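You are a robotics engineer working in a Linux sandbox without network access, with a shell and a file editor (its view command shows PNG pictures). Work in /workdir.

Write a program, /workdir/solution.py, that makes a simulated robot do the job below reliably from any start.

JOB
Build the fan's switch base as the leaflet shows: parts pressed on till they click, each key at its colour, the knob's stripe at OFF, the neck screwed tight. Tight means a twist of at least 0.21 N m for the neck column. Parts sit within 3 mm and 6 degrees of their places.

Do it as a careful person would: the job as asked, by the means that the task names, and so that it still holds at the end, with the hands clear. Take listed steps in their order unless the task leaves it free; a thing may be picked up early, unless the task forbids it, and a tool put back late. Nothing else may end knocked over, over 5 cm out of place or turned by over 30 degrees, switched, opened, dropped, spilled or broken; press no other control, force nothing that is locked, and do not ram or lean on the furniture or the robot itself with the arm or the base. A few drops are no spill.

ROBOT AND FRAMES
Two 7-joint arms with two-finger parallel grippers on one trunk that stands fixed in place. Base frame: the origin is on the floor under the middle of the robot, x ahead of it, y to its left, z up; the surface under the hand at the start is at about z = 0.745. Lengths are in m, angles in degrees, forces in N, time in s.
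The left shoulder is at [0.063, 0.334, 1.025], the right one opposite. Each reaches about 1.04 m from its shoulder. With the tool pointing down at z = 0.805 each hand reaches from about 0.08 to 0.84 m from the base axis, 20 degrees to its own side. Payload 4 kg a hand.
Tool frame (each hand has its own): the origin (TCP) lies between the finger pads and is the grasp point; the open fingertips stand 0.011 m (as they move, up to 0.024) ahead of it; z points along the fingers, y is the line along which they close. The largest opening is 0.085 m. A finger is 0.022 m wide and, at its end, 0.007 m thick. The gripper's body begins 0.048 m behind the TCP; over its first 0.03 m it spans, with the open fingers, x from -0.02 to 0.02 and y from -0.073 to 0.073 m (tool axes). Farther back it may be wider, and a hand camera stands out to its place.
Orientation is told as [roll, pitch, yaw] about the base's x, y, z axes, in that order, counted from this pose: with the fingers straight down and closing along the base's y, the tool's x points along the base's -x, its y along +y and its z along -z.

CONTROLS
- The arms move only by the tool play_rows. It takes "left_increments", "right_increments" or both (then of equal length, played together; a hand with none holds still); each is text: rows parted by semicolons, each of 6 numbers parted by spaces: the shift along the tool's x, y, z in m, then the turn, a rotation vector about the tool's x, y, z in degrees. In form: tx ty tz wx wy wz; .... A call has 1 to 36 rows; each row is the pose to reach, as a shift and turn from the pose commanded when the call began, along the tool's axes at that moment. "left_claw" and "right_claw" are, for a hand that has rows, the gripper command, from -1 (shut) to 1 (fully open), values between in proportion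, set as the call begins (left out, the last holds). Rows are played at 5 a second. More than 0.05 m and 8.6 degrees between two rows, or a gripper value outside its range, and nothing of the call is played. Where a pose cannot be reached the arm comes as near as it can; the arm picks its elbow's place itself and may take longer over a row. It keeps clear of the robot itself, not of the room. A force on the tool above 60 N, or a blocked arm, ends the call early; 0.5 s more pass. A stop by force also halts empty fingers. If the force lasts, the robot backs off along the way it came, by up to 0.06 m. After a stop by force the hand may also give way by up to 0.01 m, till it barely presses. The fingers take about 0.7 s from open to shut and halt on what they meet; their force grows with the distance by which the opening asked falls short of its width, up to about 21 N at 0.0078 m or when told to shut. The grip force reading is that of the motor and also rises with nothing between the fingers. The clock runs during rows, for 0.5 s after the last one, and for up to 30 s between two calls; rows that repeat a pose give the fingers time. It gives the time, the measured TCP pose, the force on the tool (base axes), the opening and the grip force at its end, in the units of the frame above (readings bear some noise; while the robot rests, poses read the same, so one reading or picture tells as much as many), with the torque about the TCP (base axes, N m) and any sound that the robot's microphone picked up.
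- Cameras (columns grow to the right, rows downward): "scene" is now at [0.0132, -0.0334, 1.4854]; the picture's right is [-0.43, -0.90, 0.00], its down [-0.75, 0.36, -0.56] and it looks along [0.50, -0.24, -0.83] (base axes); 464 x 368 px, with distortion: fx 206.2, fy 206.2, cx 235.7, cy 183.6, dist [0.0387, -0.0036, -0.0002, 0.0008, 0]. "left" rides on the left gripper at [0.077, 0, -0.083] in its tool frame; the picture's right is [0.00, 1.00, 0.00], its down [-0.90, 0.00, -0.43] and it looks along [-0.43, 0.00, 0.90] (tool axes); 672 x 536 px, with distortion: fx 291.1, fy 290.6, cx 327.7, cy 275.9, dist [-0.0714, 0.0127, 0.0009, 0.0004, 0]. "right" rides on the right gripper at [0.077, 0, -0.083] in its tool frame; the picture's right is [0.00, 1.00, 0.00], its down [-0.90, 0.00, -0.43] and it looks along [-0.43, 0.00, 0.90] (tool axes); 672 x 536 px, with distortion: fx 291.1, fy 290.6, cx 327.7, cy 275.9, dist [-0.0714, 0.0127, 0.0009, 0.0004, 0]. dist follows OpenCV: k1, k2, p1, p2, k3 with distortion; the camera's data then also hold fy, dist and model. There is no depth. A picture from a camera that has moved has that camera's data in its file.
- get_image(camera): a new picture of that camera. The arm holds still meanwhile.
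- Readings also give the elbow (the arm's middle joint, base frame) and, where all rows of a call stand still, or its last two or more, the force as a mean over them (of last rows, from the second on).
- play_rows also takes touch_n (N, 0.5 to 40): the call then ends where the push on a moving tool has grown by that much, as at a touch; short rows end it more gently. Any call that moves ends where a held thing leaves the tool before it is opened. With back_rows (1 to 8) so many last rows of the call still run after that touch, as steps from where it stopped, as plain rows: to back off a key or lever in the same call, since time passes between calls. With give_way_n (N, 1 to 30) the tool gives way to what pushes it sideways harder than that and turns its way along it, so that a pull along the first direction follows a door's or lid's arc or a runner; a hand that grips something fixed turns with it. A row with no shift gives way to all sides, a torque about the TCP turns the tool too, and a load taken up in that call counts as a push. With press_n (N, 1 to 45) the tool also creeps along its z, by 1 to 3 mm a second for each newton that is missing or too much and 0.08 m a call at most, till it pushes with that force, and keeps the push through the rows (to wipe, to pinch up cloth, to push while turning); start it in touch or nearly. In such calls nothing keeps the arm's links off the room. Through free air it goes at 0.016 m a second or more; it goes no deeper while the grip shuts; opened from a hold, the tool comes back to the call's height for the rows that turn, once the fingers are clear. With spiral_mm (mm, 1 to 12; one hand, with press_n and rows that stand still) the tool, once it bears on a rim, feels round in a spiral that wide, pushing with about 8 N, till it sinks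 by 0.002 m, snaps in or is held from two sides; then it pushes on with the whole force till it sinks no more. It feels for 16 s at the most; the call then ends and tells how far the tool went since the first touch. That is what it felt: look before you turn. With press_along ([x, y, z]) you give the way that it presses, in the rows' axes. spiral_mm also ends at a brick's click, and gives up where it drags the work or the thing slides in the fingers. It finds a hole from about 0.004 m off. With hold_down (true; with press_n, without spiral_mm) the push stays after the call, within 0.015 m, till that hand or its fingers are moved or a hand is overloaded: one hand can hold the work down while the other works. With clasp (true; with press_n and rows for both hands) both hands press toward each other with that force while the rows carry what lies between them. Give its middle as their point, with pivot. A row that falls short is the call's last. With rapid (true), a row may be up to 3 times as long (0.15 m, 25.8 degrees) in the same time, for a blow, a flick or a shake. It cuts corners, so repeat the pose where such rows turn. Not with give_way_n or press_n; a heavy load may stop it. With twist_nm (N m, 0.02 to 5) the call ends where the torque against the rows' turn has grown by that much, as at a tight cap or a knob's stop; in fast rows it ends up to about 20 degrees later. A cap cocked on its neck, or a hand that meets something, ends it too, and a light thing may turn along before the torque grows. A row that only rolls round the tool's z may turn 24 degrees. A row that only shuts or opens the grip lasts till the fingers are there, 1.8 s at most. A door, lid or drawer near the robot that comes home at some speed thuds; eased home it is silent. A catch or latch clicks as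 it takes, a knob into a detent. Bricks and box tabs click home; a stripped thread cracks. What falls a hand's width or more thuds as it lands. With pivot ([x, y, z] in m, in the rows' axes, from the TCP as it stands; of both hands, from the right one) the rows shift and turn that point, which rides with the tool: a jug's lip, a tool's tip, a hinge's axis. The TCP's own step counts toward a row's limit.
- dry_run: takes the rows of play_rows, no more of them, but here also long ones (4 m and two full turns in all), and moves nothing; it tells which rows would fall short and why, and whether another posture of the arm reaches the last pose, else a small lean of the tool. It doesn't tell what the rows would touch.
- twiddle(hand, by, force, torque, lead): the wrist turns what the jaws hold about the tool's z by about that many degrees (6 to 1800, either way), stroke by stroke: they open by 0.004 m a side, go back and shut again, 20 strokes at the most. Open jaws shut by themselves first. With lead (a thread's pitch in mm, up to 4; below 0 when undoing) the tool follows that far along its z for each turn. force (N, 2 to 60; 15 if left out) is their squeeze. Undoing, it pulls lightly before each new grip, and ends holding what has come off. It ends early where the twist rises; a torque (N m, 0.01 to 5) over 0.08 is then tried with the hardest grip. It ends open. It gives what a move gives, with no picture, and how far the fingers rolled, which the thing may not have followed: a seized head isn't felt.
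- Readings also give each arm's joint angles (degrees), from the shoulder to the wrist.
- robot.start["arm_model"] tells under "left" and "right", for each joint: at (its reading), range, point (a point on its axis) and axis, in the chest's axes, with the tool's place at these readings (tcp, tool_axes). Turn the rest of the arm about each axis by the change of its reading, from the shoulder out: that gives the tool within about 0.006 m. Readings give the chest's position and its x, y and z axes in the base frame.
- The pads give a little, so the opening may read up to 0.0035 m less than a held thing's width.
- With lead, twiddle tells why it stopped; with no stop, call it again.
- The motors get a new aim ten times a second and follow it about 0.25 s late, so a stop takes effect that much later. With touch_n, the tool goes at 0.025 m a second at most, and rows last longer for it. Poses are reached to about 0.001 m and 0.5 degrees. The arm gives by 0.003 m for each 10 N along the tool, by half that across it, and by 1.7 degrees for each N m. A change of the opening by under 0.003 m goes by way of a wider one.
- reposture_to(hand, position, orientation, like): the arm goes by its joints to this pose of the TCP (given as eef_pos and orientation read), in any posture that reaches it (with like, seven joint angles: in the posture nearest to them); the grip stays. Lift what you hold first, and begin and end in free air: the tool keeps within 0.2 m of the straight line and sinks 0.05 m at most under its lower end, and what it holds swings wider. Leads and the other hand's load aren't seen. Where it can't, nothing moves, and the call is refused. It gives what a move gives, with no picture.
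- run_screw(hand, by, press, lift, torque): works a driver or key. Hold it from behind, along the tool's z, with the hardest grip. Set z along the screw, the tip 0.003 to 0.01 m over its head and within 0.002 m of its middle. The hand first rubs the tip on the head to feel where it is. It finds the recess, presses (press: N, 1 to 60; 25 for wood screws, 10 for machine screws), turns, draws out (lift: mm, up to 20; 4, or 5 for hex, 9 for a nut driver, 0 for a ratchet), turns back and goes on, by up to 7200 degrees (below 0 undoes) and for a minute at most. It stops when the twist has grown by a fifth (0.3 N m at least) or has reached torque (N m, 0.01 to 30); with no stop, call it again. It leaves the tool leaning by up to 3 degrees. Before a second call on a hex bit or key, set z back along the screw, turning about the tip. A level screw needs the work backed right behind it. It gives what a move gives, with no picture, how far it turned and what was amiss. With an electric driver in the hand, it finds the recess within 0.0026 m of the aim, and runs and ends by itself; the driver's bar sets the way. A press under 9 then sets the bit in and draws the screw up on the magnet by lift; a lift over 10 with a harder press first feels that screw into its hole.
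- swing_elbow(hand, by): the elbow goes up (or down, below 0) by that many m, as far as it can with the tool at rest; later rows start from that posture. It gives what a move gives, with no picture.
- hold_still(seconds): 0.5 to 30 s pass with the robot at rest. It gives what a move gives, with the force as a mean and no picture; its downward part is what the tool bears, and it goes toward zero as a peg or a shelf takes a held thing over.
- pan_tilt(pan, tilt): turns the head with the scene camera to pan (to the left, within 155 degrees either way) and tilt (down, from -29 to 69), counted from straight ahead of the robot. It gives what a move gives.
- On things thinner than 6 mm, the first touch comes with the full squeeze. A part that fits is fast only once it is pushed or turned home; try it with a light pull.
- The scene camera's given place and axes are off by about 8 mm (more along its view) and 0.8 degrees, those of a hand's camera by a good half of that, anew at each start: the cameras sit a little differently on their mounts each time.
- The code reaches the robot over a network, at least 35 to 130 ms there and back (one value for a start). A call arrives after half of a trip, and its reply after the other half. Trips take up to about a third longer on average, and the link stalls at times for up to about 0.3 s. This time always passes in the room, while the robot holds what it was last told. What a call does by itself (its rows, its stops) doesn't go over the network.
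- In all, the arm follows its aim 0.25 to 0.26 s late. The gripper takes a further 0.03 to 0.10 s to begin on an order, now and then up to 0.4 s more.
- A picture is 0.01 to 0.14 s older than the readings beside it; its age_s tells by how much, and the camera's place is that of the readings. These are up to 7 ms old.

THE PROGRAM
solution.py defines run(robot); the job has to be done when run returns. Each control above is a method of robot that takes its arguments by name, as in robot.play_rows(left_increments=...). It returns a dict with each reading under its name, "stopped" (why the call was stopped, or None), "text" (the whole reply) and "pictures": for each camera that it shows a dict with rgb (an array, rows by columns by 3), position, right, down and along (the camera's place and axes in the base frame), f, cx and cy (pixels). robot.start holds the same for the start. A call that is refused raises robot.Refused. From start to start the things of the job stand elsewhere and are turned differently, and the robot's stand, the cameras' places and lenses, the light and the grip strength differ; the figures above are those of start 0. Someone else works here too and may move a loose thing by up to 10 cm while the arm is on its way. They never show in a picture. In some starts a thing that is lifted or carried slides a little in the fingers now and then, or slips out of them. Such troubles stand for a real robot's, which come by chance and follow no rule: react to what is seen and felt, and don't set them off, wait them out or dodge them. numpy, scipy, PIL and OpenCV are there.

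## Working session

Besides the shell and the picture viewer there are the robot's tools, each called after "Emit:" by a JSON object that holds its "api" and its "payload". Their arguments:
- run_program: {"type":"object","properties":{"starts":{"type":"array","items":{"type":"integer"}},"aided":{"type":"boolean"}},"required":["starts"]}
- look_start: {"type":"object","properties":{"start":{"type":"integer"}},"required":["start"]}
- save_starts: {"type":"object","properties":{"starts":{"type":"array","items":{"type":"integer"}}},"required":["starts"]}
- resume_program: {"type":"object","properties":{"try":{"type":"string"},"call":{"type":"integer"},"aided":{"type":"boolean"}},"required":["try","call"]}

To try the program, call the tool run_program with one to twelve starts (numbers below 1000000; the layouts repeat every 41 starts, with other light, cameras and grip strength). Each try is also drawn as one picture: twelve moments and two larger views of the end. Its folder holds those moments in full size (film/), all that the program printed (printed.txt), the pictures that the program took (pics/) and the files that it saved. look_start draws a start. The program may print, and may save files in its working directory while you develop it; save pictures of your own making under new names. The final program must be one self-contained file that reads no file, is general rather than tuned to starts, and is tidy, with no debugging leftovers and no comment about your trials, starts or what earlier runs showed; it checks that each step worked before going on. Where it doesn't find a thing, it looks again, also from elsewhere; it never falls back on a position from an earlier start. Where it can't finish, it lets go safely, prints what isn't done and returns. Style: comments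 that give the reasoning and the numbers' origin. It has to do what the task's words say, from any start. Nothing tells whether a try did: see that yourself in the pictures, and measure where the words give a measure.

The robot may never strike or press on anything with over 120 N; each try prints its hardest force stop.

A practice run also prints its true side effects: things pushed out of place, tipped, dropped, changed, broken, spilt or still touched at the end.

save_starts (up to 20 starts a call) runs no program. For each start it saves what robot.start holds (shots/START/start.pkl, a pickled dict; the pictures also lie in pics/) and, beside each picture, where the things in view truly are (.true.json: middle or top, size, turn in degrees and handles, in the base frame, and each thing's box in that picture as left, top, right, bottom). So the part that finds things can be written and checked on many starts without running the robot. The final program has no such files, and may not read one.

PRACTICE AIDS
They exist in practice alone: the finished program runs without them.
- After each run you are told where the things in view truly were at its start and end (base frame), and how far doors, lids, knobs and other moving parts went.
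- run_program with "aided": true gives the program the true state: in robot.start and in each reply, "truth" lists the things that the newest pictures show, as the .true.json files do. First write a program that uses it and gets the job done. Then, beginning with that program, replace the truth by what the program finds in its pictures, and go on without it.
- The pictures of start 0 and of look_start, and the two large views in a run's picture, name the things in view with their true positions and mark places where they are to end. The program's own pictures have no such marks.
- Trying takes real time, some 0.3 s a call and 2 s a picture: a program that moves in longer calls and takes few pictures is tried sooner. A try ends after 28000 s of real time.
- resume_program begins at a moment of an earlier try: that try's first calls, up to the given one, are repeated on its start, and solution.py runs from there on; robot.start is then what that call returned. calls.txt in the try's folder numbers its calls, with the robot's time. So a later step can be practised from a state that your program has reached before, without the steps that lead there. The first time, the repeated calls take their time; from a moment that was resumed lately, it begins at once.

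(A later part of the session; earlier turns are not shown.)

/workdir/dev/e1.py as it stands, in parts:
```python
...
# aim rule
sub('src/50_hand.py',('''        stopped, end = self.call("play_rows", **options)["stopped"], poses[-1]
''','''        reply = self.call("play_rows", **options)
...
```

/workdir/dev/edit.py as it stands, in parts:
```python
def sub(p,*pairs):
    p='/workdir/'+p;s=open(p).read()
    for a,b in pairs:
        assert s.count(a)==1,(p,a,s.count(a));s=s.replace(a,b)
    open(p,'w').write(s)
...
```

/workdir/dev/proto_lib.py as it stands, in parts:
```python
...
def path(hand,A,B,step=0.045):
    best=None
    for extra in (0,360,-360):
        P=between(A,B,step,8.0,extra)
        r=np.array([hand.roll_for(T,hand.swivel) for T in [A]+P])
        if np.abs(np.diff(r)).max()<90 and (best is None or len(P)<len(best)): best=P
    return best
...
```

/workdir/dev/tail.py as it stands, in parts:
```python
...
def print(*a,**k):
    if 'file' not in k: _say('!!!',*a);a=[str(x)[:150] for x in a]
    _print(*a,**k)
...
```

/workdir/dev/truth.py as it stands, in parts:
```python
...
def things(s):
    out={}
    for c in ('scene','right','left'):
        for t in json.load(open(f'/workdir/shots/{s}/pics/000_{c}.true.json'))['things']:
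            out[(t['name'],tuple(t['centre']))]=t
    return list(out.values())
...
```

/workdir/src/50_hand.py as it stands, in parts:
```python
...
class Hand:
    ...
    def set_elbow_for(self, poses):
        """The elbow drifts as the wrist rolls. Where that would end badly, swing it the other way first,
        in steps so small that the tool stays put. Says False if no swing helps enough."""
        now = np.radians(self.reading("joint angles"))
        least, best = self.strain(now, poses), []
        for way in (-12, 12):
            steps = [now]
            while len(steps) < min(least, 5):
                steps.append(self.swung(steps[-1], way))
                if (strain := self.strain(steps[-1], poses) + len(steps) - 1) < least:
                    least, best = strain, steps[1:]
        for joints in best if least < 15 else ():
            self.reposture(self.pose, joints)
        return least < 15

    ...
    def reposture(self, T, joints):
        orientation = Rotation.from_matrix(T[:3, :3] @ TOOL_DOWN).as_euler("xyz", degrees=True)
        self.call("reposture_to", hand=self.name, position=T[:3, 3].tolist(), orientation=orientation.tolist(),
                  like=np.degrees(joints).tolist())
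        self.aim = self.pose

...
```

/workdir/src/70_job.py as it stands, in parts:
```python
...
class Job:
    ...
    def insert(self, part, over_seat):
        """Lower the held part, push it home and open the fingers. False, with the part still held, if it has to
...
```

```bash
cd /workdir; for r in runs/037_* runs/039_* runs/040_*; do awk -v r=$(basename $r) '/===/{p=$4} /spiral/{s++; print r, p, "   prev:", prev; print r, p, "   spir:", $0} /sink/{if(s>0)print r,p,$0; s=0} {prev=$0}' $r/steps.txt | sed -e 's/q6,7=[^ ]* sw=[^ ]* rk=[^ ]*//' -e "s/{'press_n': 8, 'spiral_mm': 3}//" -e "s/play_ x[0-9]*//" | cut -c1-170; done | head -150
```

```text
037_start100 weight    prev:  34    73    {'touch_n': 2.5} p=[ 739.6 -234.5  812.4] F=[ 0.4  1.  -4. ] w=36.1  TOUCH row 8  
037_start100 weight    spir:  35    80     p=[ 739.  -234.2  800.2] F=[ 0.7  1.1 -1.9] w=36.1  stopped in row 4 (right hand): it sank and bears again, or is held from two
037_start100 weight  35    80    sink True off [-0.2  0.4 -0.2]
037_start100 capacitor    prev:  66   130    {'touch_n': 2.5} p=[ 711.1 -282.9  803.9] F=[ 0.8 -0.8  0.7] w=12.7  TOUCH row 5  
037_start100 capacitor    spir:  67   134     p=[ 711.4 -283.2  799. ] F=[ 1.4  1.  -0.6] w=12.7  stopped in row 4 (right hand): it sank and bears again, or is held from 
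037_start100 capacitor  67   134    sink True off [ 0.5 -0.9  0.8]
037_start100 timer    prev: 114   224    {'touch_n': 2.5} p=[ 733.6 -332.5  802.8] F=[ 0.7 -0.3  0.1] w=39.9  TOUCH row 5  
037_start100 timer    spir: 115   234     p=[ 732.9 -332.6  796.9] F=[ 0.2  0.8 -0.1] w=39.9  stopped in row 4 (right hand): it sank and bears again, or is held from two 
037_start100 timer 115   234    sink True off [-0.1  0.4  0.3]
037_start100 panel    prev: 150   307    {'touch_n': 2.5} p=[ 753.7 -279.8  823.4] F=[ 0.4  1.  -0.5] w=38.0  TOUCH row 16 
037_start100 panel    spir: 151   313     p=[ 753.1 -280.1  817.9] F=[ 0.6 -0.1 -0.4] w=38.0  stopped in row 4 (right hand): it sank and bears again, or is held from two 
037_start100 panel 151   313    sink True off [-0.1 -0.1 -0.4]
037_start104 capacitor    prev:  67   129    {'touch_n': 2.5} p=[ 660.8 -282.6  803.8] F=[-0.5  0.  -0.2] w=12.8  TOUCH row 5  
037_start104 capacitor    spir:  68   133     p=[ 661.4 -282.4  799.1] F=[0.8 0.3 1.4] w=12.8  stopped in row 4 (right hand): it sank and bears again, or is held from two
037_start104 capacitor  68   133    sink True off [ 0.6 -0.4  0.9]
037_start104 switch    prev:  83   157    {'touch_n': 2.5} p=[ 620.6 -279.8  803.1] F=[ 2.   0.4 -0.4] w=19.9  TOUCH row 5  
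037_start104 switch    spir:  84   159     p=[ 621.1 -279.9  797.6] F=[0.1 0.1 0.6] w=19.9  stopped in row 4 (right hand): it sank and bears again, or is held from two si
037_start104 switch  84   159    sink True off [ 0.4 -0.   0.1]
037_start104 timer    prev: 112   211    {'touch_n': 2.5} p=[ 683.8 -332.5  802.1] F=[0.9 0.1 0.2] w=39.9  TOUCH row 5  
037_start104 timer    spir: 113   220     p=[ 682.9 -332.7  795.7] F=[ 0.8 -0.1 -1. ] w=39.9  stopped in row 4 (right hand): it sank and bears again, or is held from two 
037_start104 timer 113   220    sink True off [-0.2 -0.4 -0.5]
037_start113 capacitor    prev:  70   132    {'touch_n': 2.5} p=[ 664.1 -332.1  806.2] F=[0.  0.1 1.7] w=13.0  TOUCH row 5  
037_start113 capacitor    spir:  71   137     p=[ 663.4 -332.4  799.4] F=[-0.2 -0.1  1.8] w=13.0  stopped in row 4 (right hand): it sank and bears again, or is held from 
037_start113 capacitor  71   137    sink True off [ 0.4 -0.1  0. ]
037_start113 switch    prev:  86   162    {'touch_n': 2.5} p=[ 622.9 -331.9  802. ] F=[-0.7  1.5 -1.3] w=20.1  TOUCH row 6  
037_start113 switch    spir:  87   164     p=[ 623.2 -331.6  796.8] F=[ 0.  -0.2  1.3] w=20.1  stopped in row 4 (right hand): it sank and bears again, or is held from two
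037_start113 switch  87   164    sink True off [-0.4  0.7 -1.4]
037_start113 timer    prev: 102   193    {'touch_n': 2.5} p=[ 683.8 -386.5  800.7] F=[-1.  -0.9  0.8] w=40.3  TOUCH row 5  
037_start113 timer    spir: 103   203     p=[ 683.1 -386.5  794.8] F=[ 1.9 -0.7 -2.3] w=40.3  stopped in row 4 (right hand): it sank and bears again, or is held from two 
037_start113 timer 103   203    sink True off [-0.3 -0.2  0.2]
037_start122 capacitor    prev:  79   154    {'touch_n': 2.5} p=[ 712.5 -281.6  804.7] F=[ 0.2 -0.6  1.2] w=12.9  TOUCH row 5  
037_start122 capacitor    spir:  80   160     p=[ 710.8 -282.   797.8] F=[ 0.8 -0.5  0.7] w=12.9  stopped in row 4 (right hand): it sank and bears again, or is held from 
037_start122 capacitor  80   160    sink True off [-0.7 -0.7 -0.9]
037_start122 timer    prev: 111   217    {'touch_n': 2.5} p=[ 733.2 -332.4  801.5] F=[ 0.6 -0.4 -1.2] w=39.7  TOUCH row 4  
037_start122 timer    spir: 112   224     p=[ 732.3 -332.3  797.6] F=[ 1.2  0.5 -0.7] w=39.7  stopped in row 4 (right hand): it sank and bears again, or is held from two 
037_start122 timer 112   224    sink True off [-1.  -0.1  2.9]
037_start122 lens    prev: 289   643    {'touch_n': 2.5} p=[ 733.4 -226.9  825.7] F=[ 0.8 -0.7 -0.6] w=15.9  TOUCH row 5  
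037_start122 lens    spir: 290   645     p=[ 733.7 -227.1  820.8] F=[0.7 0.4 0.5] w=15.9  stopped in row 4 (right hand): it sank and bears again, or is held from two side
037_start122 lens 290   645    sink True off [-0.1 -0.2  0.4]
037_start83 weight    prev:  36    74    {'touch_n': 2.5} p=[ 687.7 -283.9  817.1] F=[ 2.7  0.4 -4.2] w=35.9  TOUCH row 6  
037_start83 weight    spir:  37    92     p=[ 689.7 -283.5  799.9] F=[-1.9  0.8  5. ] w=35.9   
037_start83 weight  37    92    sink True off [ 1.6  0.6 -0.1]
037_start83 capacitor    prev:  54   116    {'touch_n': 2.5} p=[ 662.4 -332.1  804.8] F=[-0.3 -0.4  0.8] w=13.0  TOUCH row 5  
037_start83 capacitor    spir:  55   121     p=[ 661.8 -332.1  798.6] F=[ 0.9 -0.3 -0.8] w=13.0  stopped in row 4 (right hand): it sank and bears again, or is held from t
037_start83 capacitor  55   121    sink True off [ 0.4 -0.6  0.4]
037_start88 capacitor    prev:  84   152    {'touch_n': 2.5} p=[ 711.6 -280.8  804.5] F=[0.4 0.3 0.6] w=12.5  TOUCH row 5  
037_start88 capacitor    spir:  85   156     p=[ 711.7 -280.8  798.1] F=[ 1.8 -0.7 -0.1] w=12.5  stopped in row 4 (right hand): it sank and bears again, or is held from t
037_start88 capacitor  85   156    sink True off [ 0.6  0.  -0.1]
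037_start88 timer    prev: 115   208    {'touch_n': 2.5} p=[ 733.1 -332.7  802.3] F=[ 0.6  0.5 -0.6] w=39.7  TOUCH row 5  
037_start88 timer    spir: 116   216     p=[ 732.7 -332.7  797.6] F=[-0.1  0.6 -0.3] w=39.7  stopped in row 4 (right hand): it sank and bears again, or is held from two s
037_start88 timer 116   216    sink True off [-0.4 -0.6  1.3]
037_start88 lens    prev: 292   633    {'touch_n': 2.5} p=[ 733.4 -228.7  825.5] F=[-0.7  0.1  0. ] w=15.9  TOUCH row 6  
037_start88 lens    spir: 293   635     p=[ 732.9 -228.6  820.7] F=[ 0.7  1.3 -0.6] w=15.9  stopped in row 4 (right hand): it sank and bears again, or is held from two si
037_start88 lens 293   635    sink True off [-0.1 -0.2 -0.2]
039_start105 capacitor    prev:  67   125    {'touch_n': 2.5} p=[ 711.5 -381.7  803.6] F=[ 1.4  0.  -0.1] w=12.8  TOUCH row 5  
039_start105 capacitor    spir:  68   129     p=[ 711.5 -381.7  798.9] F=[ 1.2  0.9 -0.1] w=12.8  stopped in row 4 (right hand): it sank and bears again, or is held from 
039_start105 capacitor  68   129    sink True off [0.3 0.4 0.5]
039_start105 switch    prev:  84   158    {'touch_n': 2.5} p=[ 671.3 -379.7  804.2] F=[-0.6 -0.3 -0.2] w=20.0  TOUCH row 5  
039_start105 switch    spir:  85   161     p=[ 671.1 -379.9  797.8] F=[-0.3 -0.1  1.4] w=20.0  stopped in row 4 (right hand): it sank and bears again, or is held from two
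039_start105 switch  85   161    sink True off [-0.5 -0.   0.2]
039_start105 timer    prev: 114   210    {'touch_n': 2.5} p=[ 733.4 -433.5  801.4] F=[0.2 0.1 0.1] w=40.0  TOUCH row 6  
039_start105 timer    spir: 115   219     p=[ 732.6 -433.3  796.3] F=[ 1.7 -0.5 -0.6] w=40.0  stopped in row 4 (right hand): it sank and bears again, or is held from two 
039_start105 timer 115   219    sink True off [-0.  -0.   1.2]
039_start105 panel    prev: 145   273    {'touch_n': 2.5} p=[ 754.1 -380.6  822.6] F=[-0.2  0.1  0.4] w=37.8  TOUCH row 16 
039_start105 panel    spir: 146   282     p=[ 754.  -380.8  816.2] F=[-0.7 -0.4  0. ] w=37.4  stopped in row 4 (right hand): it sank and bears again, or is held from two 
039_start105 panel 146   282    sink True off [ 0.9 -0.2 -2. ]
039_start107 weight    prev:  34    71    {'touch_n': 2.5} p=[ 689.1 -234.4  812. ] F=[-0.7  1.  -4.2] w=35.7  TOUCH row 8  
039_start107 weight    spir:  35    89     p=[ 688.7 -234.1  799.6] F=[-2.6 -5.7  7.1] w=35.7   
039_start107 weight  35    89    sink True off [-0.7  0.5 -0.1]
039_start107 capacitor    prev:  52   113    {'touch_n': 2.5} p=[ 661.5 -282.4  803.9] F=[-0.6 -0.8  1.1] w=12.8  TOUCH row 5  
039_start107 capacitor    spir:  53   118     p=[ 660.9 -282.8  797.3] F=[ 0.9 -0.4  0.2] w=12.8  stopped in row 4 (right hand): it sank and bears again, or is held from 
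039_start107 capacitor  53   118    sink True off [ 0.2 -0.6  0.2]
039_start107 switch    prev:  85   174    {'touch_n': 2.5} p=[ 622.8 -280.1  803.9] F=[0.2 0.8 0.4] w=20.0  TOUCH row 4  
039_start107 switch    spir:  86   179     p=[ 620.9 -280.7  796.9] F=[ 0.  -0.1  0.4] w=20.0  stopped in row 4 (right hand): it sank and bears again, or is held from two
039_start107 switch  86   179    sink True off [-0.6 -0.3  0.4]
039_start107 timer    prev: 102   206    {'touch_n': 2.5} p=[ 683.6 -334.7  802. ] F=[ 0.8 -0.6 -1. ] w=40.0  TOUCH row 4  
039_start107 timer    spir: 103   214     p=[ 682.7 -334.9  796.4] F=[-0.2 -0.4  0.3] w=40.0  stopped in row 4 (right hand): it sank and bears again, or is held from two 
039_start107 timer 103   214    sink True off [-0.6 -0.8  0.6]
039_start107 lens    prev: 285   652    {'touch_n': 2.5} p=[ 683.5 -229.1  826. ] F=[-0.9 -0.7 -0.3] w=15.6  TOUCH row 6  
039_start107 lens    spir: 286   654     p=[ 682.9 -228.3  821.3] F=[-0.5  0.8  1. ] w=15.6  stopped in row 4 (right hand): it sank and bears again, or is held from two s
039_start107 lens 286   654    sink True off [-1.   0.5  0.2]
039_start109 weight    prev:  49   102    {'touch_n': 2.5} p=[ 739.8 -234.   817.3] F=[-0.6  0.1 -2.2] w=35.9  TOUCH row 5  
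039_start109 weight    spir:  50   106     p=[ 738.7 -234.5  799.7] F=[-0.7 -0.1 -2.1] w=35.9  stopped in row 4 (right hand): it sank and bears again, or is held from two
039_start109 weight  50   106    sink True off [-0.3 -0.1  0.3]
039_start109 capacitor    prev:  80   154    {'touch_n': 2.5} p=[ 711.5 -282.2  803. ] F=[0.7 0.3 0.5] w=12.8  TOUCH row 5  
039_start109 capacitor    spir:  81   160     p=[ 710.4 -282.3  797.3] F=[0.4 0.  0.8] w=12.8  stopped in row 4 (right hand): it sank and bears again, or is held from two
039_start109 capacitor  81   160    sink True off [-0.7 -0.2 -0.1]
039_start109 timer    prev: 112   218    {'touch_n': 2.5} p=[ 733.3 -333.1  802.4] F=[ 0.2  0.4 -0.3] w=40.2  TOUCH row 5  
039_start109 timer    spir: 113   226     p=[ 733.7 -332.9  797.6] F=[-0.2 -0.1  1.2] w=40.2  stopped in row 4 (right hand): it sank and bears again, or is held from two 
039_start109 timer 113   226    sink True off [0.6 0.5 1.3]
039_start114 weight    prev:  35    77    {'touch_n': 2.5} p=[ 740.1 -234.2  819.1] F=[-0.5  0.4 -3.6] w=36.0  TOUCH row 5  
039_start114 weight    spir:  36    90     p=[ 739.2 -234.3  800.6] F=[-2.4  0.4 -0.6] w=36.0  stopped in row 4 (right hand): it sank and bears again, or is held from two
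039_start114 weight  36    90    sink True off [-0.1  0.3  0.4]
039_start114 capacitor    prev:  67   139    {'touch_n': 2.5} p=[ 711.9 -282.3  805.1] F=[-1.  -0.2  1.2] w=12.8  TOUCH row 6  
039_start114 capacitor    spir:  68   144     p=[ 710.5 -282.4  798.6] F=[-0.1  0.4  0. ] w=12.8  stopped in row 4 (right hand): it sank and bears again, or is held from 
039_start114 capacitor  68   144    sink True off [-0.6 -0.4 -0.1]
039_start114 switch    prev:  83   169    {'touch_n': 2.5} p=[ 671.9 -280.1  804.2] F=[ 0.1 -0.4  0. ] w=19.9  TOUCH row 4  
039_start114 switch    spir:  84   172     p=[ 671.  -279.2  797.5] F=[0.3 0.8 0.2] w=19.9  stopped in row 4 (right hand): it sank and bears again, or is held from two si
039_start114 switch  84   172    sink True off [0.  0.5 0.1]
039_start114 timer    prev: 113   220    {'touch_n': 2.5} p=[ 733.1 -332.7  802.8] F=[1.2 1.9 0. ] w=40.2  TOUCH row 4  
039_start114 timer    spir: 114   227     p=[ 732.2 -333.   798.9] F=[-0.2  1.9  0.4] w=40.2  stopped in row 4 (right hand): it sank and bears again, or is held from two 
039_start114 timer 114   227    sink True off [-0.8 -0.2  2.7]
039_start114 panel    prev: 144   281    {'touch_n': 2.5} p=[ 753.9 -279.4  827.6] F=[-0.3 -0.7 -0.5] w=37.9  TOUCH row 13 
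039_start114 panel    spir: 145   294     p=[ 751.3 -279.6  817.3] F=[0.6 1.4 0. ] w=37.6  stopped in row 4 (right hand): it sank and bears again, or is held from two sid
039_start114 panel 145   294    sink True off [-2.1 -0.7 -1.7]
039_start115 weight    prev:  36    79    {'touch_n': 2.5} p=[ 639.9 -234.   806.3] F=[-0.3  0.5 -3.6] w=35.8  TOUCH row 11 
039_start115 weight    spir:  37    86     p=[ 638.5 -234.6  799.7] F=[-0.1  0.6 -1.8] w=35.8  stopped in row 4 (right hand): it sank and bears again, or is held from two
039_start115 weight  37    86    sink True off [-0.9 -0.4 -0.1]
039_start115 capacitor    prev:  67   132    {'touch_n': 2.5} p=[ 610.5 -283.4  803.1] F=[ 1.6 -0.2 -0.6] w=13.0  TOUCH row 5  
039_start115 capacitor    spir:  68   135     p=[ 611.  -283.5  798.1] F=[ 0.9  0.1 -1.5] w=13.0  stopped in row 4 (right hand): it sank and bears again, or is held from 
039_start115 capacitor  68   135    sink True off [-0.   0.   0.3]
039_start115 switch    prev:  84   161    {'touch_n': 2.5} p=[ 570.8 -281.4  803.3] F=[1.  0.7 0. ] w=20.1  TOUCH row 5  
039_start115 switch    spir:  85   163     p=[ 570.8 -281.5  798. ] F=[-0.8 -1.   0.1] w=20.1  stopped in row 4 (right hand): it sank and bears again, or is held from two
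039_start115 switch  85   163    sink True off [-0.2  0.2 -0.1]
039_start115 timer    prev: 100   190    {'touch_n': 2.5} p=[ 632.9 -332.2  800.9] F=[ 1.3  0.8 -0.1] w=40.3  TOUCH row 5  
039_start115 timer    spir: 101   198     p=[ 632.8 -331.8  796.1] F=[ 1.6  0.1 -1.6] w=40.3  stopped in row 4 (right hand): it sank and bears again, or is held from two 
039_start115 timer 101   198    sink True off [0.1 0.9 0.9]
039_start118 capacitor    prev:  54   107    {'touch_n': 2.5} p=[ 712.1 -335.1  804.4] F=[ 0.2 -0.5  0.2] w=12.8  TOUCH row 6  
039_start118 capacitor    spir:  55   113     p=[ 711.2 -332.3  798.4] F=[ 0.6 -0.2  0.5] w=12.8  stopped in row 4 (right hand): it sank and bears again, or is held from 
039_start118 capacitor  55   113    sink True off [-0.1  2.6 -2.6]
039_start118 switch    prev:  86   167    {'touch_n': 2.5} p=[ 671.3 -329.7  802.3] F=[ 0.1  1.1 -0.3] w=20.1  TOUCH row 5  
039_start118 switch    spir:  87   169     p=[ 671.1 -329.4  797.2] F=[-0.9  0.2  0.4] w=20.1  stopped in row 4 (right hand): it sank and bears again, or is held from two
039_start118 switch  87   169    sink True off [-0.1 -0.2  0.2]
039_start118 timer    prev: 132   252    {'touch_n': 2.5} p=[ 732.8 -382.7  800.8] F=[ 0.4 -1.2  0.2] w=40.4  TOUCH row 5  
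039_start118 timer    spir: 133   260     p=[ 732.7 -383.   796. ] F=[ 0.7  0.4 -0.1] w=40.4  stopped in row 4 (right hand): it sank and bears again, or is held from two 
039_start118 timer 133   260    sink True off [-0.5 -0.2  1. ]
039_start118 panel    prev: 192   375    {'touch_n': 2.5} p=[ 754.1 -329.9  823.5] F=[0.  0.3 0.4] w=38.0  TOUCH row 16 
039_start118 panel    spir: 193   383     p=[ 752.5 -330.7  817.3] F=[-0.5  0.   1.4] w=38.0  stopped in row 4 (right hand): it sank and bears again, or is held from two 
039_start118 panel 193   383    sink True off [-1.4 -0.3 -1.9]
039_start120 capacitor    prev:  52   105    {'touch_n': 2.5} p=[ 611.4 -281.2  803.4] F=[ 0.1 -0.9  0.2] w=13.3  TOUCH row 5  
039_start120 capacitor    spir:  53   108     p=[ 611.3 -281.3  798.6] F=[ 0.3 -0.2  0.2] w=12.9  stopped in row 4 (right hand): it sank and bears again, or is held from 
039_start120 capacitor  53   108    sink True off [-0.2 -0.4  1.1]
039_start120 switch    prev:  71   144    {'touch_n': 2.5} p=[ 571.5 -281.3  804.6] F=[0.6 0.3 0.4] w=19.7  TOUCH row 4  
039_start120 switch    spir:  72   154     p=[ 570.8 -280.1  797.2] F=[ 1.2  0.2 -1.5] w=19.7  stopped in row 4 (right hand): it sank and bears again, or is held from two
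039_start120 switch  72   154    sink True off [-0.6  0.4 -0.6]
039_start120 timer    prev:  99   204    {'touch_n': 2.5} p=[ 632.9 -331.5  811.7] F=[ 0.5  0.3 -1.3] w=39.8  TOUCH row 4  
039_start120 timer    spir: 100   213     p=[ 632.5 -331.4  805.1] F=[ 0.5 -0.5  0.3] w=39.8  stopped in row 4 (right hand): it sank and bears again, or is held from two 
039_start120 timer 100   213    sink True off [-0.6 -0.3  0.6]
039_start120 panel    prev: 116   238    {'touch_n': 2.5} p=[ 654.3 -279.2  843.9] F=[-0.1  0.   0.9] w=37.9  TOUCH row 5  
039_start120 panel    spir: 117   242     p=[ 653.9 -279.8  821.3] F=[ 0.5 -1.2  0.3] w=37.9  stopped in row 4 (right hand): it sank and bears again, or is held from two 
039_start120 panel 117   242    sink True off [0.6 0.3 2.7]
039_start120 lens    prev: 264   620    {'touch_n': 2.5} p=[ 634.9 -227.7  824.7] F=[-0.1 -0.1 -0.1] w=15.9  TOUCH row 6  
039_start120 lens    spir: 265   623     p=[ 634.1 -227.5  819.3] F=[ 0.2 -0.1  1.2] w=15.9  stopped in row 4 (right hand): it sank and bears again, or is held from two s
039_start120 lens 265   623    sink True off [-0.1  0.6 -0.2]
039_start124 weight    prev:  34    73    {'touch_n': 2.5} p=[ 689.3 -284.1  817.4] F=[ 2.1  1.9 -4.4] w=36.0  TOUCH row 5  
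039_start124 weight    spir:  35    91     p=[ 689.6 -284.1  799.8] F=[0.6 1.9 1.9] w=36.0   
039_start124 weight  35    91    sink True off [ 0.6  0.3 -0.2]
039_start124 capacitor    prev:  52   116    {'touch_n': 2.5} p=[ 661.1 -329.5  803.7] F=[0.2 0.3 0.7] w=13.2  TOUCH row 4  
039_start124 capacitor    spir:  53   121     p=[ 661.3 -329.3  796.4] F=[-0.1  1.2  0.1] w=13.2  stopped in row 4 (right hand): it sank and bears again, or is held from 
039_start124 capacitor  53   121    sink True off [0.6 0.7 0.3]
```

```bash
cd /workdir; ls runs/006_start0 runs/006_start0/pics; ls dev/*.png; ls *.png 2>/dev/null
```

```text
runs/006_start0:
calls.txt
film
film.png
pics
printed.txt
solution.py

runs/006_start0/pics:
000_left.json
000_left.png
000_right.json
000_right.png
000_scene.json
000_scene.png
004_right.json
004_right.png
006_right.json
006_right.png
008_right.json
008_right.png
011_right.json
011_right.png
013_right.json
013_right.png
015_right.json
015_right.png
018_right.json
018_right.png
020_right.json
020_right.png
022_right.json
022_right.png
025_right.json
025_right.png
027_right.json
027_right.png
029_right.json
029_right.png
032_right.json
032_right.png
034_right.json
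034_right.png
036_right.json
036_right.png
039_right.json
039_right.png
dev/v.png
dev/v1.png
dev/v2.png
dev/v3.png
```

```bash
cd /workdir; python -c "
import glob,cv2,numpy as np
fs=sorted(glob.glob('runs/006_start0/pics/0*_right.png'))[1:]
ims=[cv2.resize(cv2.imread(f),(280,224),interpolation=cv2.INTER_AREA) for f in fs]
for im,f in zip(ims,fs): cv2.putText(im,f[-13:-10],(3,14),0,0.5,(0,0,255),2)
while len(ims)%4: ims.append(ims[0]*0)
cv2.imwrite('dev/v.png',np.vstack([np.hstack(ims[i:i+4]) for i in range(0,len(ims),4)]))"
```

```text
(no output)
```

View /workdir/dev/v.png

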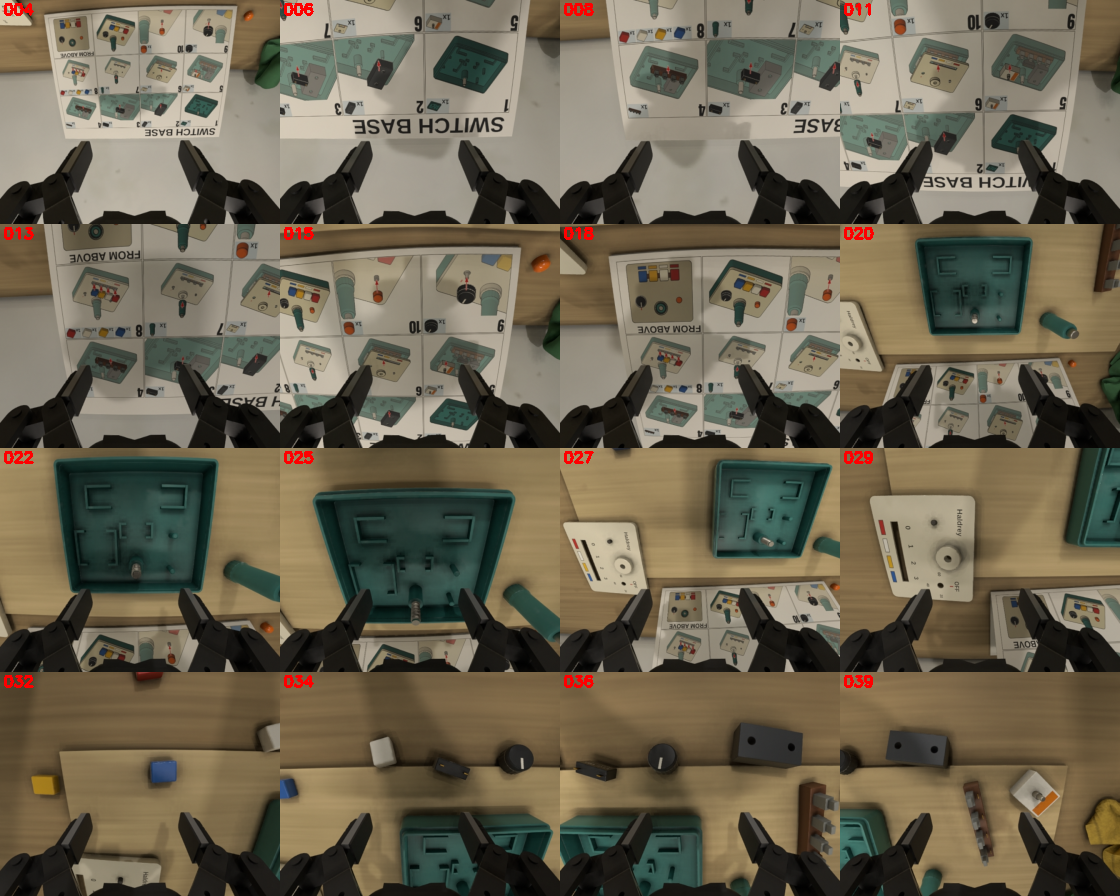

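```bash
cd /workdir; python -c "
import glob,cv2,numpy as np
a=cv2.imread('runs/006_start0/pics/018_right.png')[::-1,::-1][250:470,170:560]
a=cv2.resize(a,None,fx=2.4,fy=2.4,interpolation=cv2.INTER_CUBIC)
row=[]
for s in (155,136):
    fs=sorted(glob.glob(f'runs/040_start{s}/pics/*_right.png'))
    row.append(cv2.imread(fs[-1]))
b=np.hstack(row); a=np.pad(a,((0,0),(0,b.shape[1]-a.shape[1]),(0,0)))
cv2.imwrite('dev/v.png',np.vstack([a,b]))"
```

```text
(no output)
```

View /workdir/dev/v.png

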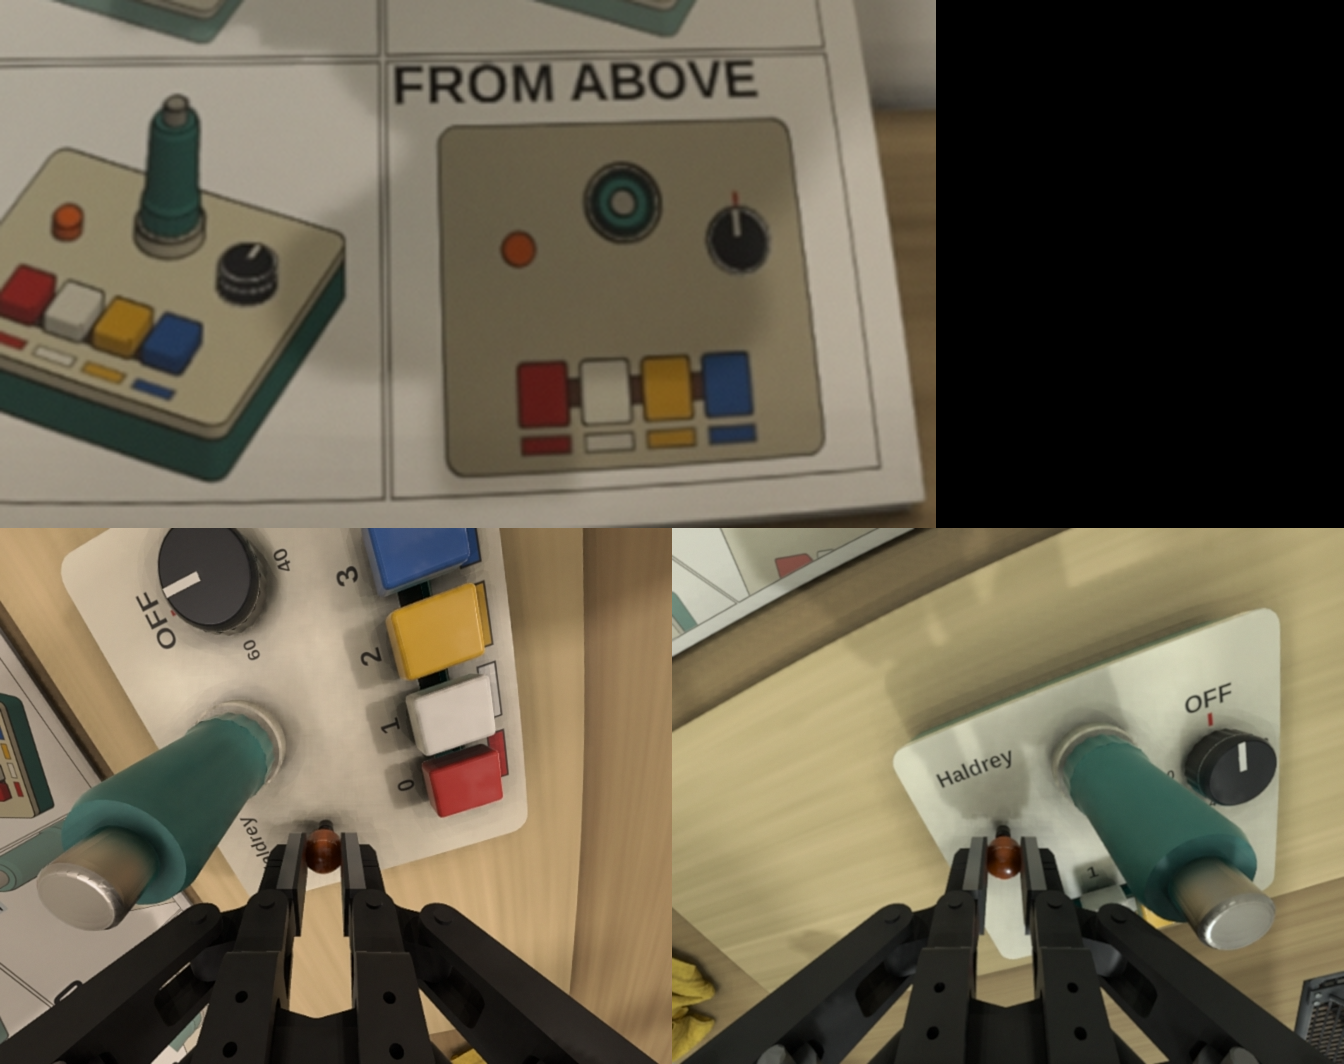

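```bash
cd /workdir/dev; cat edit.py; cat truth.py | head -30; python - <<'E'
import sys; sys.path.insert(0,'/workdir/dev')
from edit import *
sub('src/50_hand.py',("""        for joints in best if least < 15 else ():
            self.reposture(self.pose, joints)
""","""        here = self.pose            # read once, or a load's sag would add up from step to step
        for joints in best if least < 15 else ():
            self.reposture(here, joints)
"""))
import truth
for s in range(41):
    L=truth.things(s)
    o=[(t['name'],round(t['tilt'])) for t in L if t.get('tilt',0)>12]
    if o: print(s,o)
E
```

```text
def sub(p,*pairs):
    p='/workdir/'+p;s=open(p).read()
    for a,b in pairs:
        assert s.count(a)==1,(p,a,s.count(a));s=s.replace(a,b)
    open(p,'w').write(s)
def cut(p,a,b,new):
    p='/workdir/'+p;s=open(p).read();assert s.count(a)==1,(a,s.count(a));i=s.index(a);j=s.index(b,i+1)
    open(p,'w').write(s[:i]+new+s[j:])
import json,glob,pickle,numpy as np
def things(s):
    out={}
    for c in ('scene','right','left'):
        for t in json.load(open(f'/workdir/shots/{s}/pics/000_{c}.true.json'))['things']:
            out[(t['name'],tuple(t['centre']))]=t
    return list(out.values())
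def start(s): return pickle.load(open(f'/workdir/shots/{s}/start.pkl','rb'))
import cv2
def project(pic,P):
    P=np.asarray(P,float).reshape(-1,3)-pic['position']
    x=P@pic['right'];y=P@pic['down'];z=P@pic['along'];x=x/z;y=y/z
    k1,k2,p1,p2,k3=pic['dist'];r=x*x+y*y;g=1+k1*r+k2*r*r+k3*r**3
    return np.c_[pic['cx']+pic['f']*(x*g+2*p1*x*y+p2*(r+2*x*x)),pic['cy']+pic['fy']*(y*g+p1*(r+2*y*y)+2*p2*x*y)]
def ortho(pic,x0,x1,y0,y1,z,res):
    xs=np.arange(x1,x0,-res);ys=np.arange(y1,y0,-res)
    X,Y=np.meshgrid(xs,ys,indexing='ij')
    uv=project(pic,np.c_[X.ravel(),Y.ravel(),np.full(X.size,z)]).reshape(X.shape+(2,)).astype(np.float32)
    return cv2.remap(pic['rgb'][...,::-1].copy(),uv[...,0],uv[...,1],cv2.INTER_CUBIC)
def log(run):
    out=[]
    with open(f'/workdir/runs/{run}/log.pkl','rb') as f:
        while True:
            try: out.append(pickle.load(f))
            except EOFError: return out
def pics(run,cam='right'):
    return [r['pictures'][cam] for n,k,r,t in log(run) if n=='get_image' and cam in r['pictures']]
def crops(P,c,rad,size=300,maxd=0.2,n=8):
    out=[]
    for i,p in enumerate(P):
0 [('iron ballast weight', 17), ('speed key', 21), ('timer knob', 25)]
1 [('clockwork timer', 14), ('neck column', 93), ('speed key', 29), ('speed key', 30)]
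5 [('speed key', 33)]
6 [('clockwork timer', 13)]
7 [('neck column', 88), ('speed key', 29)]
8 [('speed key', 33)]
9 [('capacitor', 22)]
10 [('capacitor', 25)]
11 [('neck column', 93), ('speed key', 90)]
12 [('clockwork timer', 19)]
13 [('clockwork timer', 18)]
15 [('neck column', 93)]
16 [('capacitor', 90), ('speed key', 30)]
17 [('clockwork timer', 21)]
19 [('speed key', 38)]
20 [('capacitor', 18), ('key switch block', 90)]
22 [('speed key', 25), ('speed key', 33)]
23 [('speed key', 25)]
25 [('iron ballast weight', 13), ('neck column', 93), ('speed key', 30)]
26 [('speed key', 22), ('lamp lens', 89)]
27 [('iron ballast weight', 17), ('speed key', 27)]
28 [('speed key', 24)]
29 [('clockwork timer', 13)]
30 [('capacitor', 90)]
31 [('speed key', 90)]
32 [('speed key', 32)]
35 [('speed key', 30)]
36 [('neck column', 93), ('speed key', 22)]
38 [('speed key', 29)]
40 [('clockwork timer', 14)]
```

```bash
cd /workdir; sed -n '/=== capacitor/,/=== switch/p' runs/040_start139/steps.txt | grep -v "play_" | cut -c1-150; cat dev/dbg.py; cat dev/cases.py; cat dev/replay.py
```

```text
 62   150 === capacitor
 62   150  -- take
 64   153   picture 21
 66   155   picture 22
 68   157   picture 23
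 68   157     search capacitor n=3 w=0.012 -> 0.49 at [777.4  -9.9 750.9] yaw 113.0 tilt 88
 68   157     search capacitor n=1 w=0.13 -> 0.00 None
 68   157    spot capacitor same=False None
 70   160   picture 24
 70   160     search capacitor n=1 w=0.012 -> 0.00 None
 70   160     search capacitor n=1 w=0.13 -> 0.00 None
 70   160    spot capacitor same=False None
 72   162   picture 25
 72   162     search capacitor n=1 w=0.012 -> 0.88 at [777.5  -9.5 750.9] yaw 113.1 tilt 88
 72   162    spot capacitor same=True at [777.3  -9.7 751.5] yaw 113.5 tilt 90
 74   164   picture 26
 76   166   picture 27
 78   169   picture 28
 78   169     search capacitor n=3 w=0.012 -> 0.92 at [777.1 -10.  751.3] yaw 113.9 tilt 91
 78   169    spot capacitor same=True at [777.1 -10.  751.5] yaw 113.9 tilt 90
 78   169    grasp LYING w=36 open=46 lean=105 skew=0 cost=16.8 tip=[ 0.  -1.6 15.1] room=4.8
 80   172   picture 29
 80   172     search capacitor n=4 w=0.012 -> 0.92 at [777.1  -9.9 751.1] yaw 113.8 tilt 90
 80   172    spot capacitor same=True at [777.1  -9.9 751.5] yaw 113.7 tilt 90
 83   176   picture 30
 84   177  -- put_down
 85   179   repos x1  p=[774.7 -11.2 798. ] F=[ 0.2  0.4 -0.6] w=35.8 q6,7=62,1 sw=-2 rk=0.26  
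 90   190  -- take
 92   191   picture 31
 94   193   picture 32
 96   195   picture 33
 96   195     search capacitor n=3 w=0.012 -> 0.89 at [400.1  10.7 751.6] yaw -150.0 tilt 87
 96   195    spot capacitor same=True at [400.2  10.5 751.5] yaw -150.0 tilt 90
 96   195    grasp UP w=36 open=52 lean=64 skew=0 cost=10.3 tip=[ 0.   0.5 10.8] room=30.0
 98   198   picture 34
 98   198     search capacitor n=4 w=0.012 -> 0.88 at [400.1  10.6 751.2] yaw -149.9 tilt 89
 98   198    spot capacitor same=True at [400.2  10.6 751.5] yaw -149.9 tilt 90
101   202   picture 35
102   203  -- put_down
103   205   repos x1  p=[394.8  18.1 798.2] F=[-0.1  0.7 -0.7] w=36.0 q6,7=67,33 sw=16 rk=0.26  
104   206   repos x1  p=[394.8  18.2 797.8] F=[-0.3  0.   0. ] w=36.0 q6,7=73,26 sw=27 rk=0.26  
109   219  -- take
111   222   picture 36
111   222     search capacitor n=1 w=0.012 -> 0.86 at [399.9   9.5 756.4] yaw 30.8 tilt 0
111   222    spot capacitor same=True at [399.9   9.3 757. ] yaw 30.8 tilt 0
111   222    grasp SEAT w=13 open=29 lean=0 skew=0 cost=2.0 tip=[-2.   0.   8.5] room=30.0
113   226   picture 37
113   226     search capacitor n=2 w=0.012 -> 0.86 at [400.    9.5 756.2] yaw 30.4 tilt 0
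113   226    spot capacitor same=True at [400.1   9.6 757. ] yaw 30.5 tilt 0
116   229   picture 38
117   231  -- seat
120   238   picture 39
120   238    hold ok=True n=75 moved [0. 0. 0.] [0. 0. 0.] at [ 609.4 -282.9  791.3] yaw -90.1 tilt 0
120   238    foot share 0.63 at [ 611.6 -283.   785. ] yaw -90.3 tilt 0
123   246    sink True off [-0.1  0.  -0.2]
123   246    push 1 sprung False
124   247  -- finish
125   248 === switch block
# helpers on top of replay: views with truth
import sys,os
os.environ['OMP_NUM_THREADS']='1'
from replay import *
import numpy as np,cv2
from scipy.spatial.transform import Rotation
def go(run,stop=10**9,own=True):
    V=[None]
    def hook(g):
        f=g['Hand'].picture
        def picture(s):
            v=f(s);v.truth=g['_S']['truth'];v.call=g['_S']['n'];v.tool=s.pose;v.width=s.width;V.append(v);return v
        g['Hand'].picture=picture
    g,job,loc=replay(run,stop,own,hook)
    return g,job,loc,V
def draw(g,v,sh,T,size=400,rad=None,gamma=0.6,others=(),reach=2,show=True,at=None):
    c=g['apply'](T,sh.middle) if at is None else at;u=v.project(c);z=g['apply'](g['inv'](v.pose),c)[2];r=(rad or sh.radius*1.3)*v.f/z;k=size/(2*r)
    M=np.array([[-k,0,size/2+k*u[0]],[0,-k,size/2+k*u[1]]])
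    a=cv2.warpAffine(v.rgb[...,::-1].copy(),M,(size,size),flags=cv2.INTER_CUBIC);a=(255*(a/255.)**gamma).astype(np.uint8)
    if show:
        idx,P,gg,r,w=g['match_edges'](v,sh,T,reach,others)
        for p,rr,ww in zip(v.project(P)@M[:,:2].T+M[:,2],r,w):
            cv2.circle(a,tuple(int(round(x*8)) for x in p),10,(0,255,0) if abs(rr)<0.6 and ww>0.3 else (0,0,255),-1,cv2.LINE_AA,3)
    return a
def tile(ims,n,f):
    ims=list(ims)
    while len(ims)%n: ims.append(np.zeros_like(ims[0]))
    cv2.imwrite(f,np.vstack([np.hstack(ims[i:i+n]) for i in range(0,len(ims),n)]))
def upright(g,t,sh):
    return g['pose'](np.array(t['centre'])-[0,0,sh.middle[2]],g['turn']([0,0,1],t['yaw']))
def quick(run,g=None):
    """views of a run without replaying: gives g, lazily built list of (call, make_view, truth, readings)"""
    import re,types
    g=g or load();L=full_log(run);txt=open(f'/workdir/runs/{run}/steps.txt').read()
    m=re.search(r'bearings mount \[(.*?)\] \[(.*?)\] wood \[(.*?)\]',txt);t,r,w=(np.array(x.split(),float) for x in m.groups())
    hand=g['Hand'](types.SimpleNamespace(start=L[0][2],Refused=Exception),'right',dict(L[0][2]));hand.wood=w
    hand.mount_error=g['pose'](t/1000,Rotation.from_rotvec(r,degrees=True).as_matrix())
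    R=dict(L[0][2]);out=[]
    for i,(n,k,rep,_) in enumerate(L):
        R.update({a:b for a,b in rep.items() if a.startswith('right')})
        if n=='get_image':
            def make(rep=rep,R=dict(R)):
                hand.readings=R;p=rep['pictures']['right'];hand.call=lambda *a,**k:{'pictures':{'right':dict(p,rgb=cv2.imread(p['file'])[...,::-1])}}
                v=hand.picture();v.tool=hand.pose;v.width=hand.width;return v
            out.append((i,make,rep.get('truth',[]),dict(R)))
    return g,out
# python cases.py get RUN...   : pull every Scene.search call out of a run (replayed with its own code)
# python cases.py test [RUN...] [name=part] : run them through the current src
import sys,os,pickle,time,glob
os.environ['OMP_NUM_THREADS']='1'
from replay import *
D='/workdir/dev/cases/';os.makedirs(D,exist_ok=True)
def get(run):
    C=[];P=[]
    def hook(g):
        vi=g['View'].__init__
        def init(s,p,h): vi(s,p,h);s.pic={k:v for k,v in p.items() if k!='rgb'}
        g['View'].__init__=init
        f=g['Hand'].picture
        def picture(s):
            v=f(s);v.i=len(P);P.append(dict(pic=v.pic,free=np.packbits(v.free),past=np.packbits(v.past_fingers),truth=g['_S']['truth'],call=g['_S']['n'],tool=s.pose,width=s.width,load=s.load and s.load.name,held=s.held_at));return v
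        g['Hand'].picture=picture
        se=g['Scene'].search
        def search(s,th,views,near=None,within=0.0,*a,**k):
            r=se(s,th,views,near,within,*a,**k);h=views[0].hand
            C.append(dict(name=th.name,views=[v.i for v in views],near=near,within=within,T={t.name:t.T for t in s.things},fitted=list(F),board=s.board,mount=h.mount_error.copy(),wood=h.wood,old=r,astray=getattr(th,'astray',False),deck=s.deck));return r
        g['Scene'].search=search
        ad=g['Lookout'].add_to_foot
        def add(s,p,seat): F.append((p.name,seat));ad(s,p,seat)
        g['Lookout'].add_to_foot=add
    F=[];replay(run,int(os.environ.get('STOP',10**9)),own=True,hook=hook);pickle.dump((C,P),open(D+run+'.pkl','wb'))
class H: shoulder=np.array([.063,-.334,1.025])
class Set:
    def __init__(s,g,run): s.g=g;s.C,s.P=pickle.load(open(D+run+'.pkl','rb'));s.h=H();s.V={};s.feet={0:g['FOOT']}
    def view(s,i):
        if i not in s.V:
            p=s.P[i];v=s.g['View'](dict(p['pic'],rgb=cv2.imread(p['pic']['file'])[...,::-1]),s.h)
            v.free,v.past_fingers=(np.unpackbits(p[k])[:v.free.size].reshape(v.free.shape)>0 for k in ('free','past'));s.V[i]=v
            for k in list(s.V)[:-14]: del s.V[k]
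        return s.V[i]
    def setup(s,c):
        g=s.g;s.h.mount_error=c['mount'];s.h.wood=c['wood'];parts={p.name:p for p in sum(g['make_parts'](),[])}
        n=len(c['fitted'])
        for k in range(1,n+1):
            if k not in s.feet: nm,seat=c['fitted'][k-1];s.feet[k]=s.feet[k-1].joined(parts[nm].shape,seat)
        parts['foot']=g['Thing']('foot',s.feet[n]);parts['leaflet']=g['Thing']('leaflet',g['LEAFLET'])
        if any(f[0]=='panel' for f in c['fitted']): parts['foot'].tint='white'
        for k,T in c['T'].items(): parts[k].T=T
        S=g['Scene'](parts['foot'],[parts[k] for k in c['T'] if k!='foot']);S.board=c['board'];S.deck=c.get('deck',0.01);parts[c['name']].astray=c.get('astray',False);return S,parts[c['name']],[s.view(i) for i in c['views']]
def error(g,th,T,truth):
    if T is None: return True,'None'
    L=[t for t in truth if g['_NAME'].get(t['name'],t['name'])==th.name or (t['name']=='speed key' and th.name.endswith(' key'))]
    if not L: return False,'no truth'
    m=g['apply'](T,th.shape.middle);t=min(L,key=lambda t:np.linalg.norm(t['centre']-m));e=(m-t['centre'])*1000;p=th.period;tilt=g['angle'](T[:3,2],g['EZ'])
    dy=(g['heading'](T[:3,0])-t['yaw']+p/2)%p-p/2 if p and t['tilt']<60 else 0
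    return np.linalg.norm(e)>2.5 or abs(tilt-t['tilt'])>8 or abs(dy)>4,f"e={e} tilt {tilt:.0f}/{t['tilt']} dyaw {dy:.0f}"
def test(run,g,only=None):
    s=Set(g,run);sc={}
    for k,c in enumerate(s.C):
        if c['name']=='foot' or (only and only not in c['name']): continue
        if os.environ.get('ASTRAY') and not c.get('astray'): continue
        S,th,V=s.setup(c);T,m=S.search(th,V,c['near'],c['within'])
        if T is not None and c['near'] is not None: T=S.measure(th,T,V)
        truth=sum([s.P[i]['truth'] for i in (c['views'] if c['near'] is None else c['views'][-1:])],[])
        bad,txt=error(g,th,T,truth);sc.setdefault(c['name'],[]).append(m)
        if bad or m<0.65: print(f"  {run} #{k} {c['name']} pics {c['views'][-3:]} w={c['within']} {m:.2f} (was {c['old'][1]:.2f}) {txt}",'BAD' if bad else '')
    print(run,' '.join(f"{k[:6]} {np.min(v):.2f}/{np.mean(v):.2f}" for k,v in sc.items()),flush=True)
if __name__=='__main__':
    A=[a for a in sys.argv[2:] if '=' not in a];only=next((a[5:] for a in sys.argv if a.startswith('name=')),None)
    if sys.argv[1]=='get':
        for r in A: get(r)
    else:
        g=load();g['_S']['f']=open('/dev/null','w')
        for r in A or sorted(os.path.basename(f)[:-4] for f in glob.glob(D+'*.pkl')): test(r,g,only)
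# offline replay of a logged run through the current src:  python replay.py RUN [stop_at_call]
import sys,os,glob,pickle,cv2,numpy as np
from truth import log
def full_log(run):
    L=log(run);P=[f for f in sorted(glob.glob(f'/workdir/runs/{run}/pics/*.png'),key=lambda f:int(os.path.basename(f).split('_')[0])) if not os.path.basename(f).startswith('000')];i=0
    for n,k,r,t in L[1:]:
        for p in r.get('pictures',{}).values():
            if i<len(P): p['file']=P[i];i+=1
    return L
class End(BaseException): pass
class Replay:
    replay=True
    class Refused(Exception): pass
    def __init__(s,run,stop=10**9): s.L=full_log(run);s.start=s.L[0][2];s.i=0;s.stop=stop
    def __getattr__(s,n):
        def call(**k):
            s.i+=1
            if s.i>=len(s.L) or s.i>s.stop: raise End('end')
            m,kk,r,t=s.L[s.i]
            if m!=n: raise End(f'diverged at {s.i}: {n} vs {m}')
            if 'refused' in r: raise s.Refused(r['refused'])
            r=dict(r);r['pictures']={c:dict(p,rgb=cv2.imread(p['file'])[...,::-1]) for c,p in r['pictures'].items()}
            return r
        return call
def load(own=None):
    g={}
    if own: exec(compile(open(f'/workdir/runs/{own}/solution.py').read(),f'/workdir/runs/{own}/solution.py','exec'),g);return g
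    for f in sorted(glob.glob('/workdir/src/*.py'))+['/workdir/dev/tail.py']: exec(compile(open(f).read(),f,'exec'),g)
    return g
def replay(run,stop=10**9,own=False,hook=None):
    """gives (globals, job, the frames' locals at the stop)"""
    g=load(run if own else None);os.makedirs(f'/tmp/rp/{run}',exist_ok=True);g['_S']['f']=open(f'/tmp/rp/{run}/steps.txt','w')
    if hook: hook(g)
    job=g['Job'](Replay(run,stop));loc={}
    try: job.build()
    except (End,Exception) as e:
        tb=e.__traceback__;print('stopped:',repr(e))
        if not isinstance(e,(End,g['Trouble'])): import traceback;traceback.print_exc()
        while tb: loc[tb.tb_frame.f_code.co_name]=tb.tb_frame.f_locals;tb=tb.tb_next
    return g,job,loc
if __name__=='__main__': replay(sys.argv[1],int(sys.argv[2]) if sys.argv[2:] else 10**9)
```

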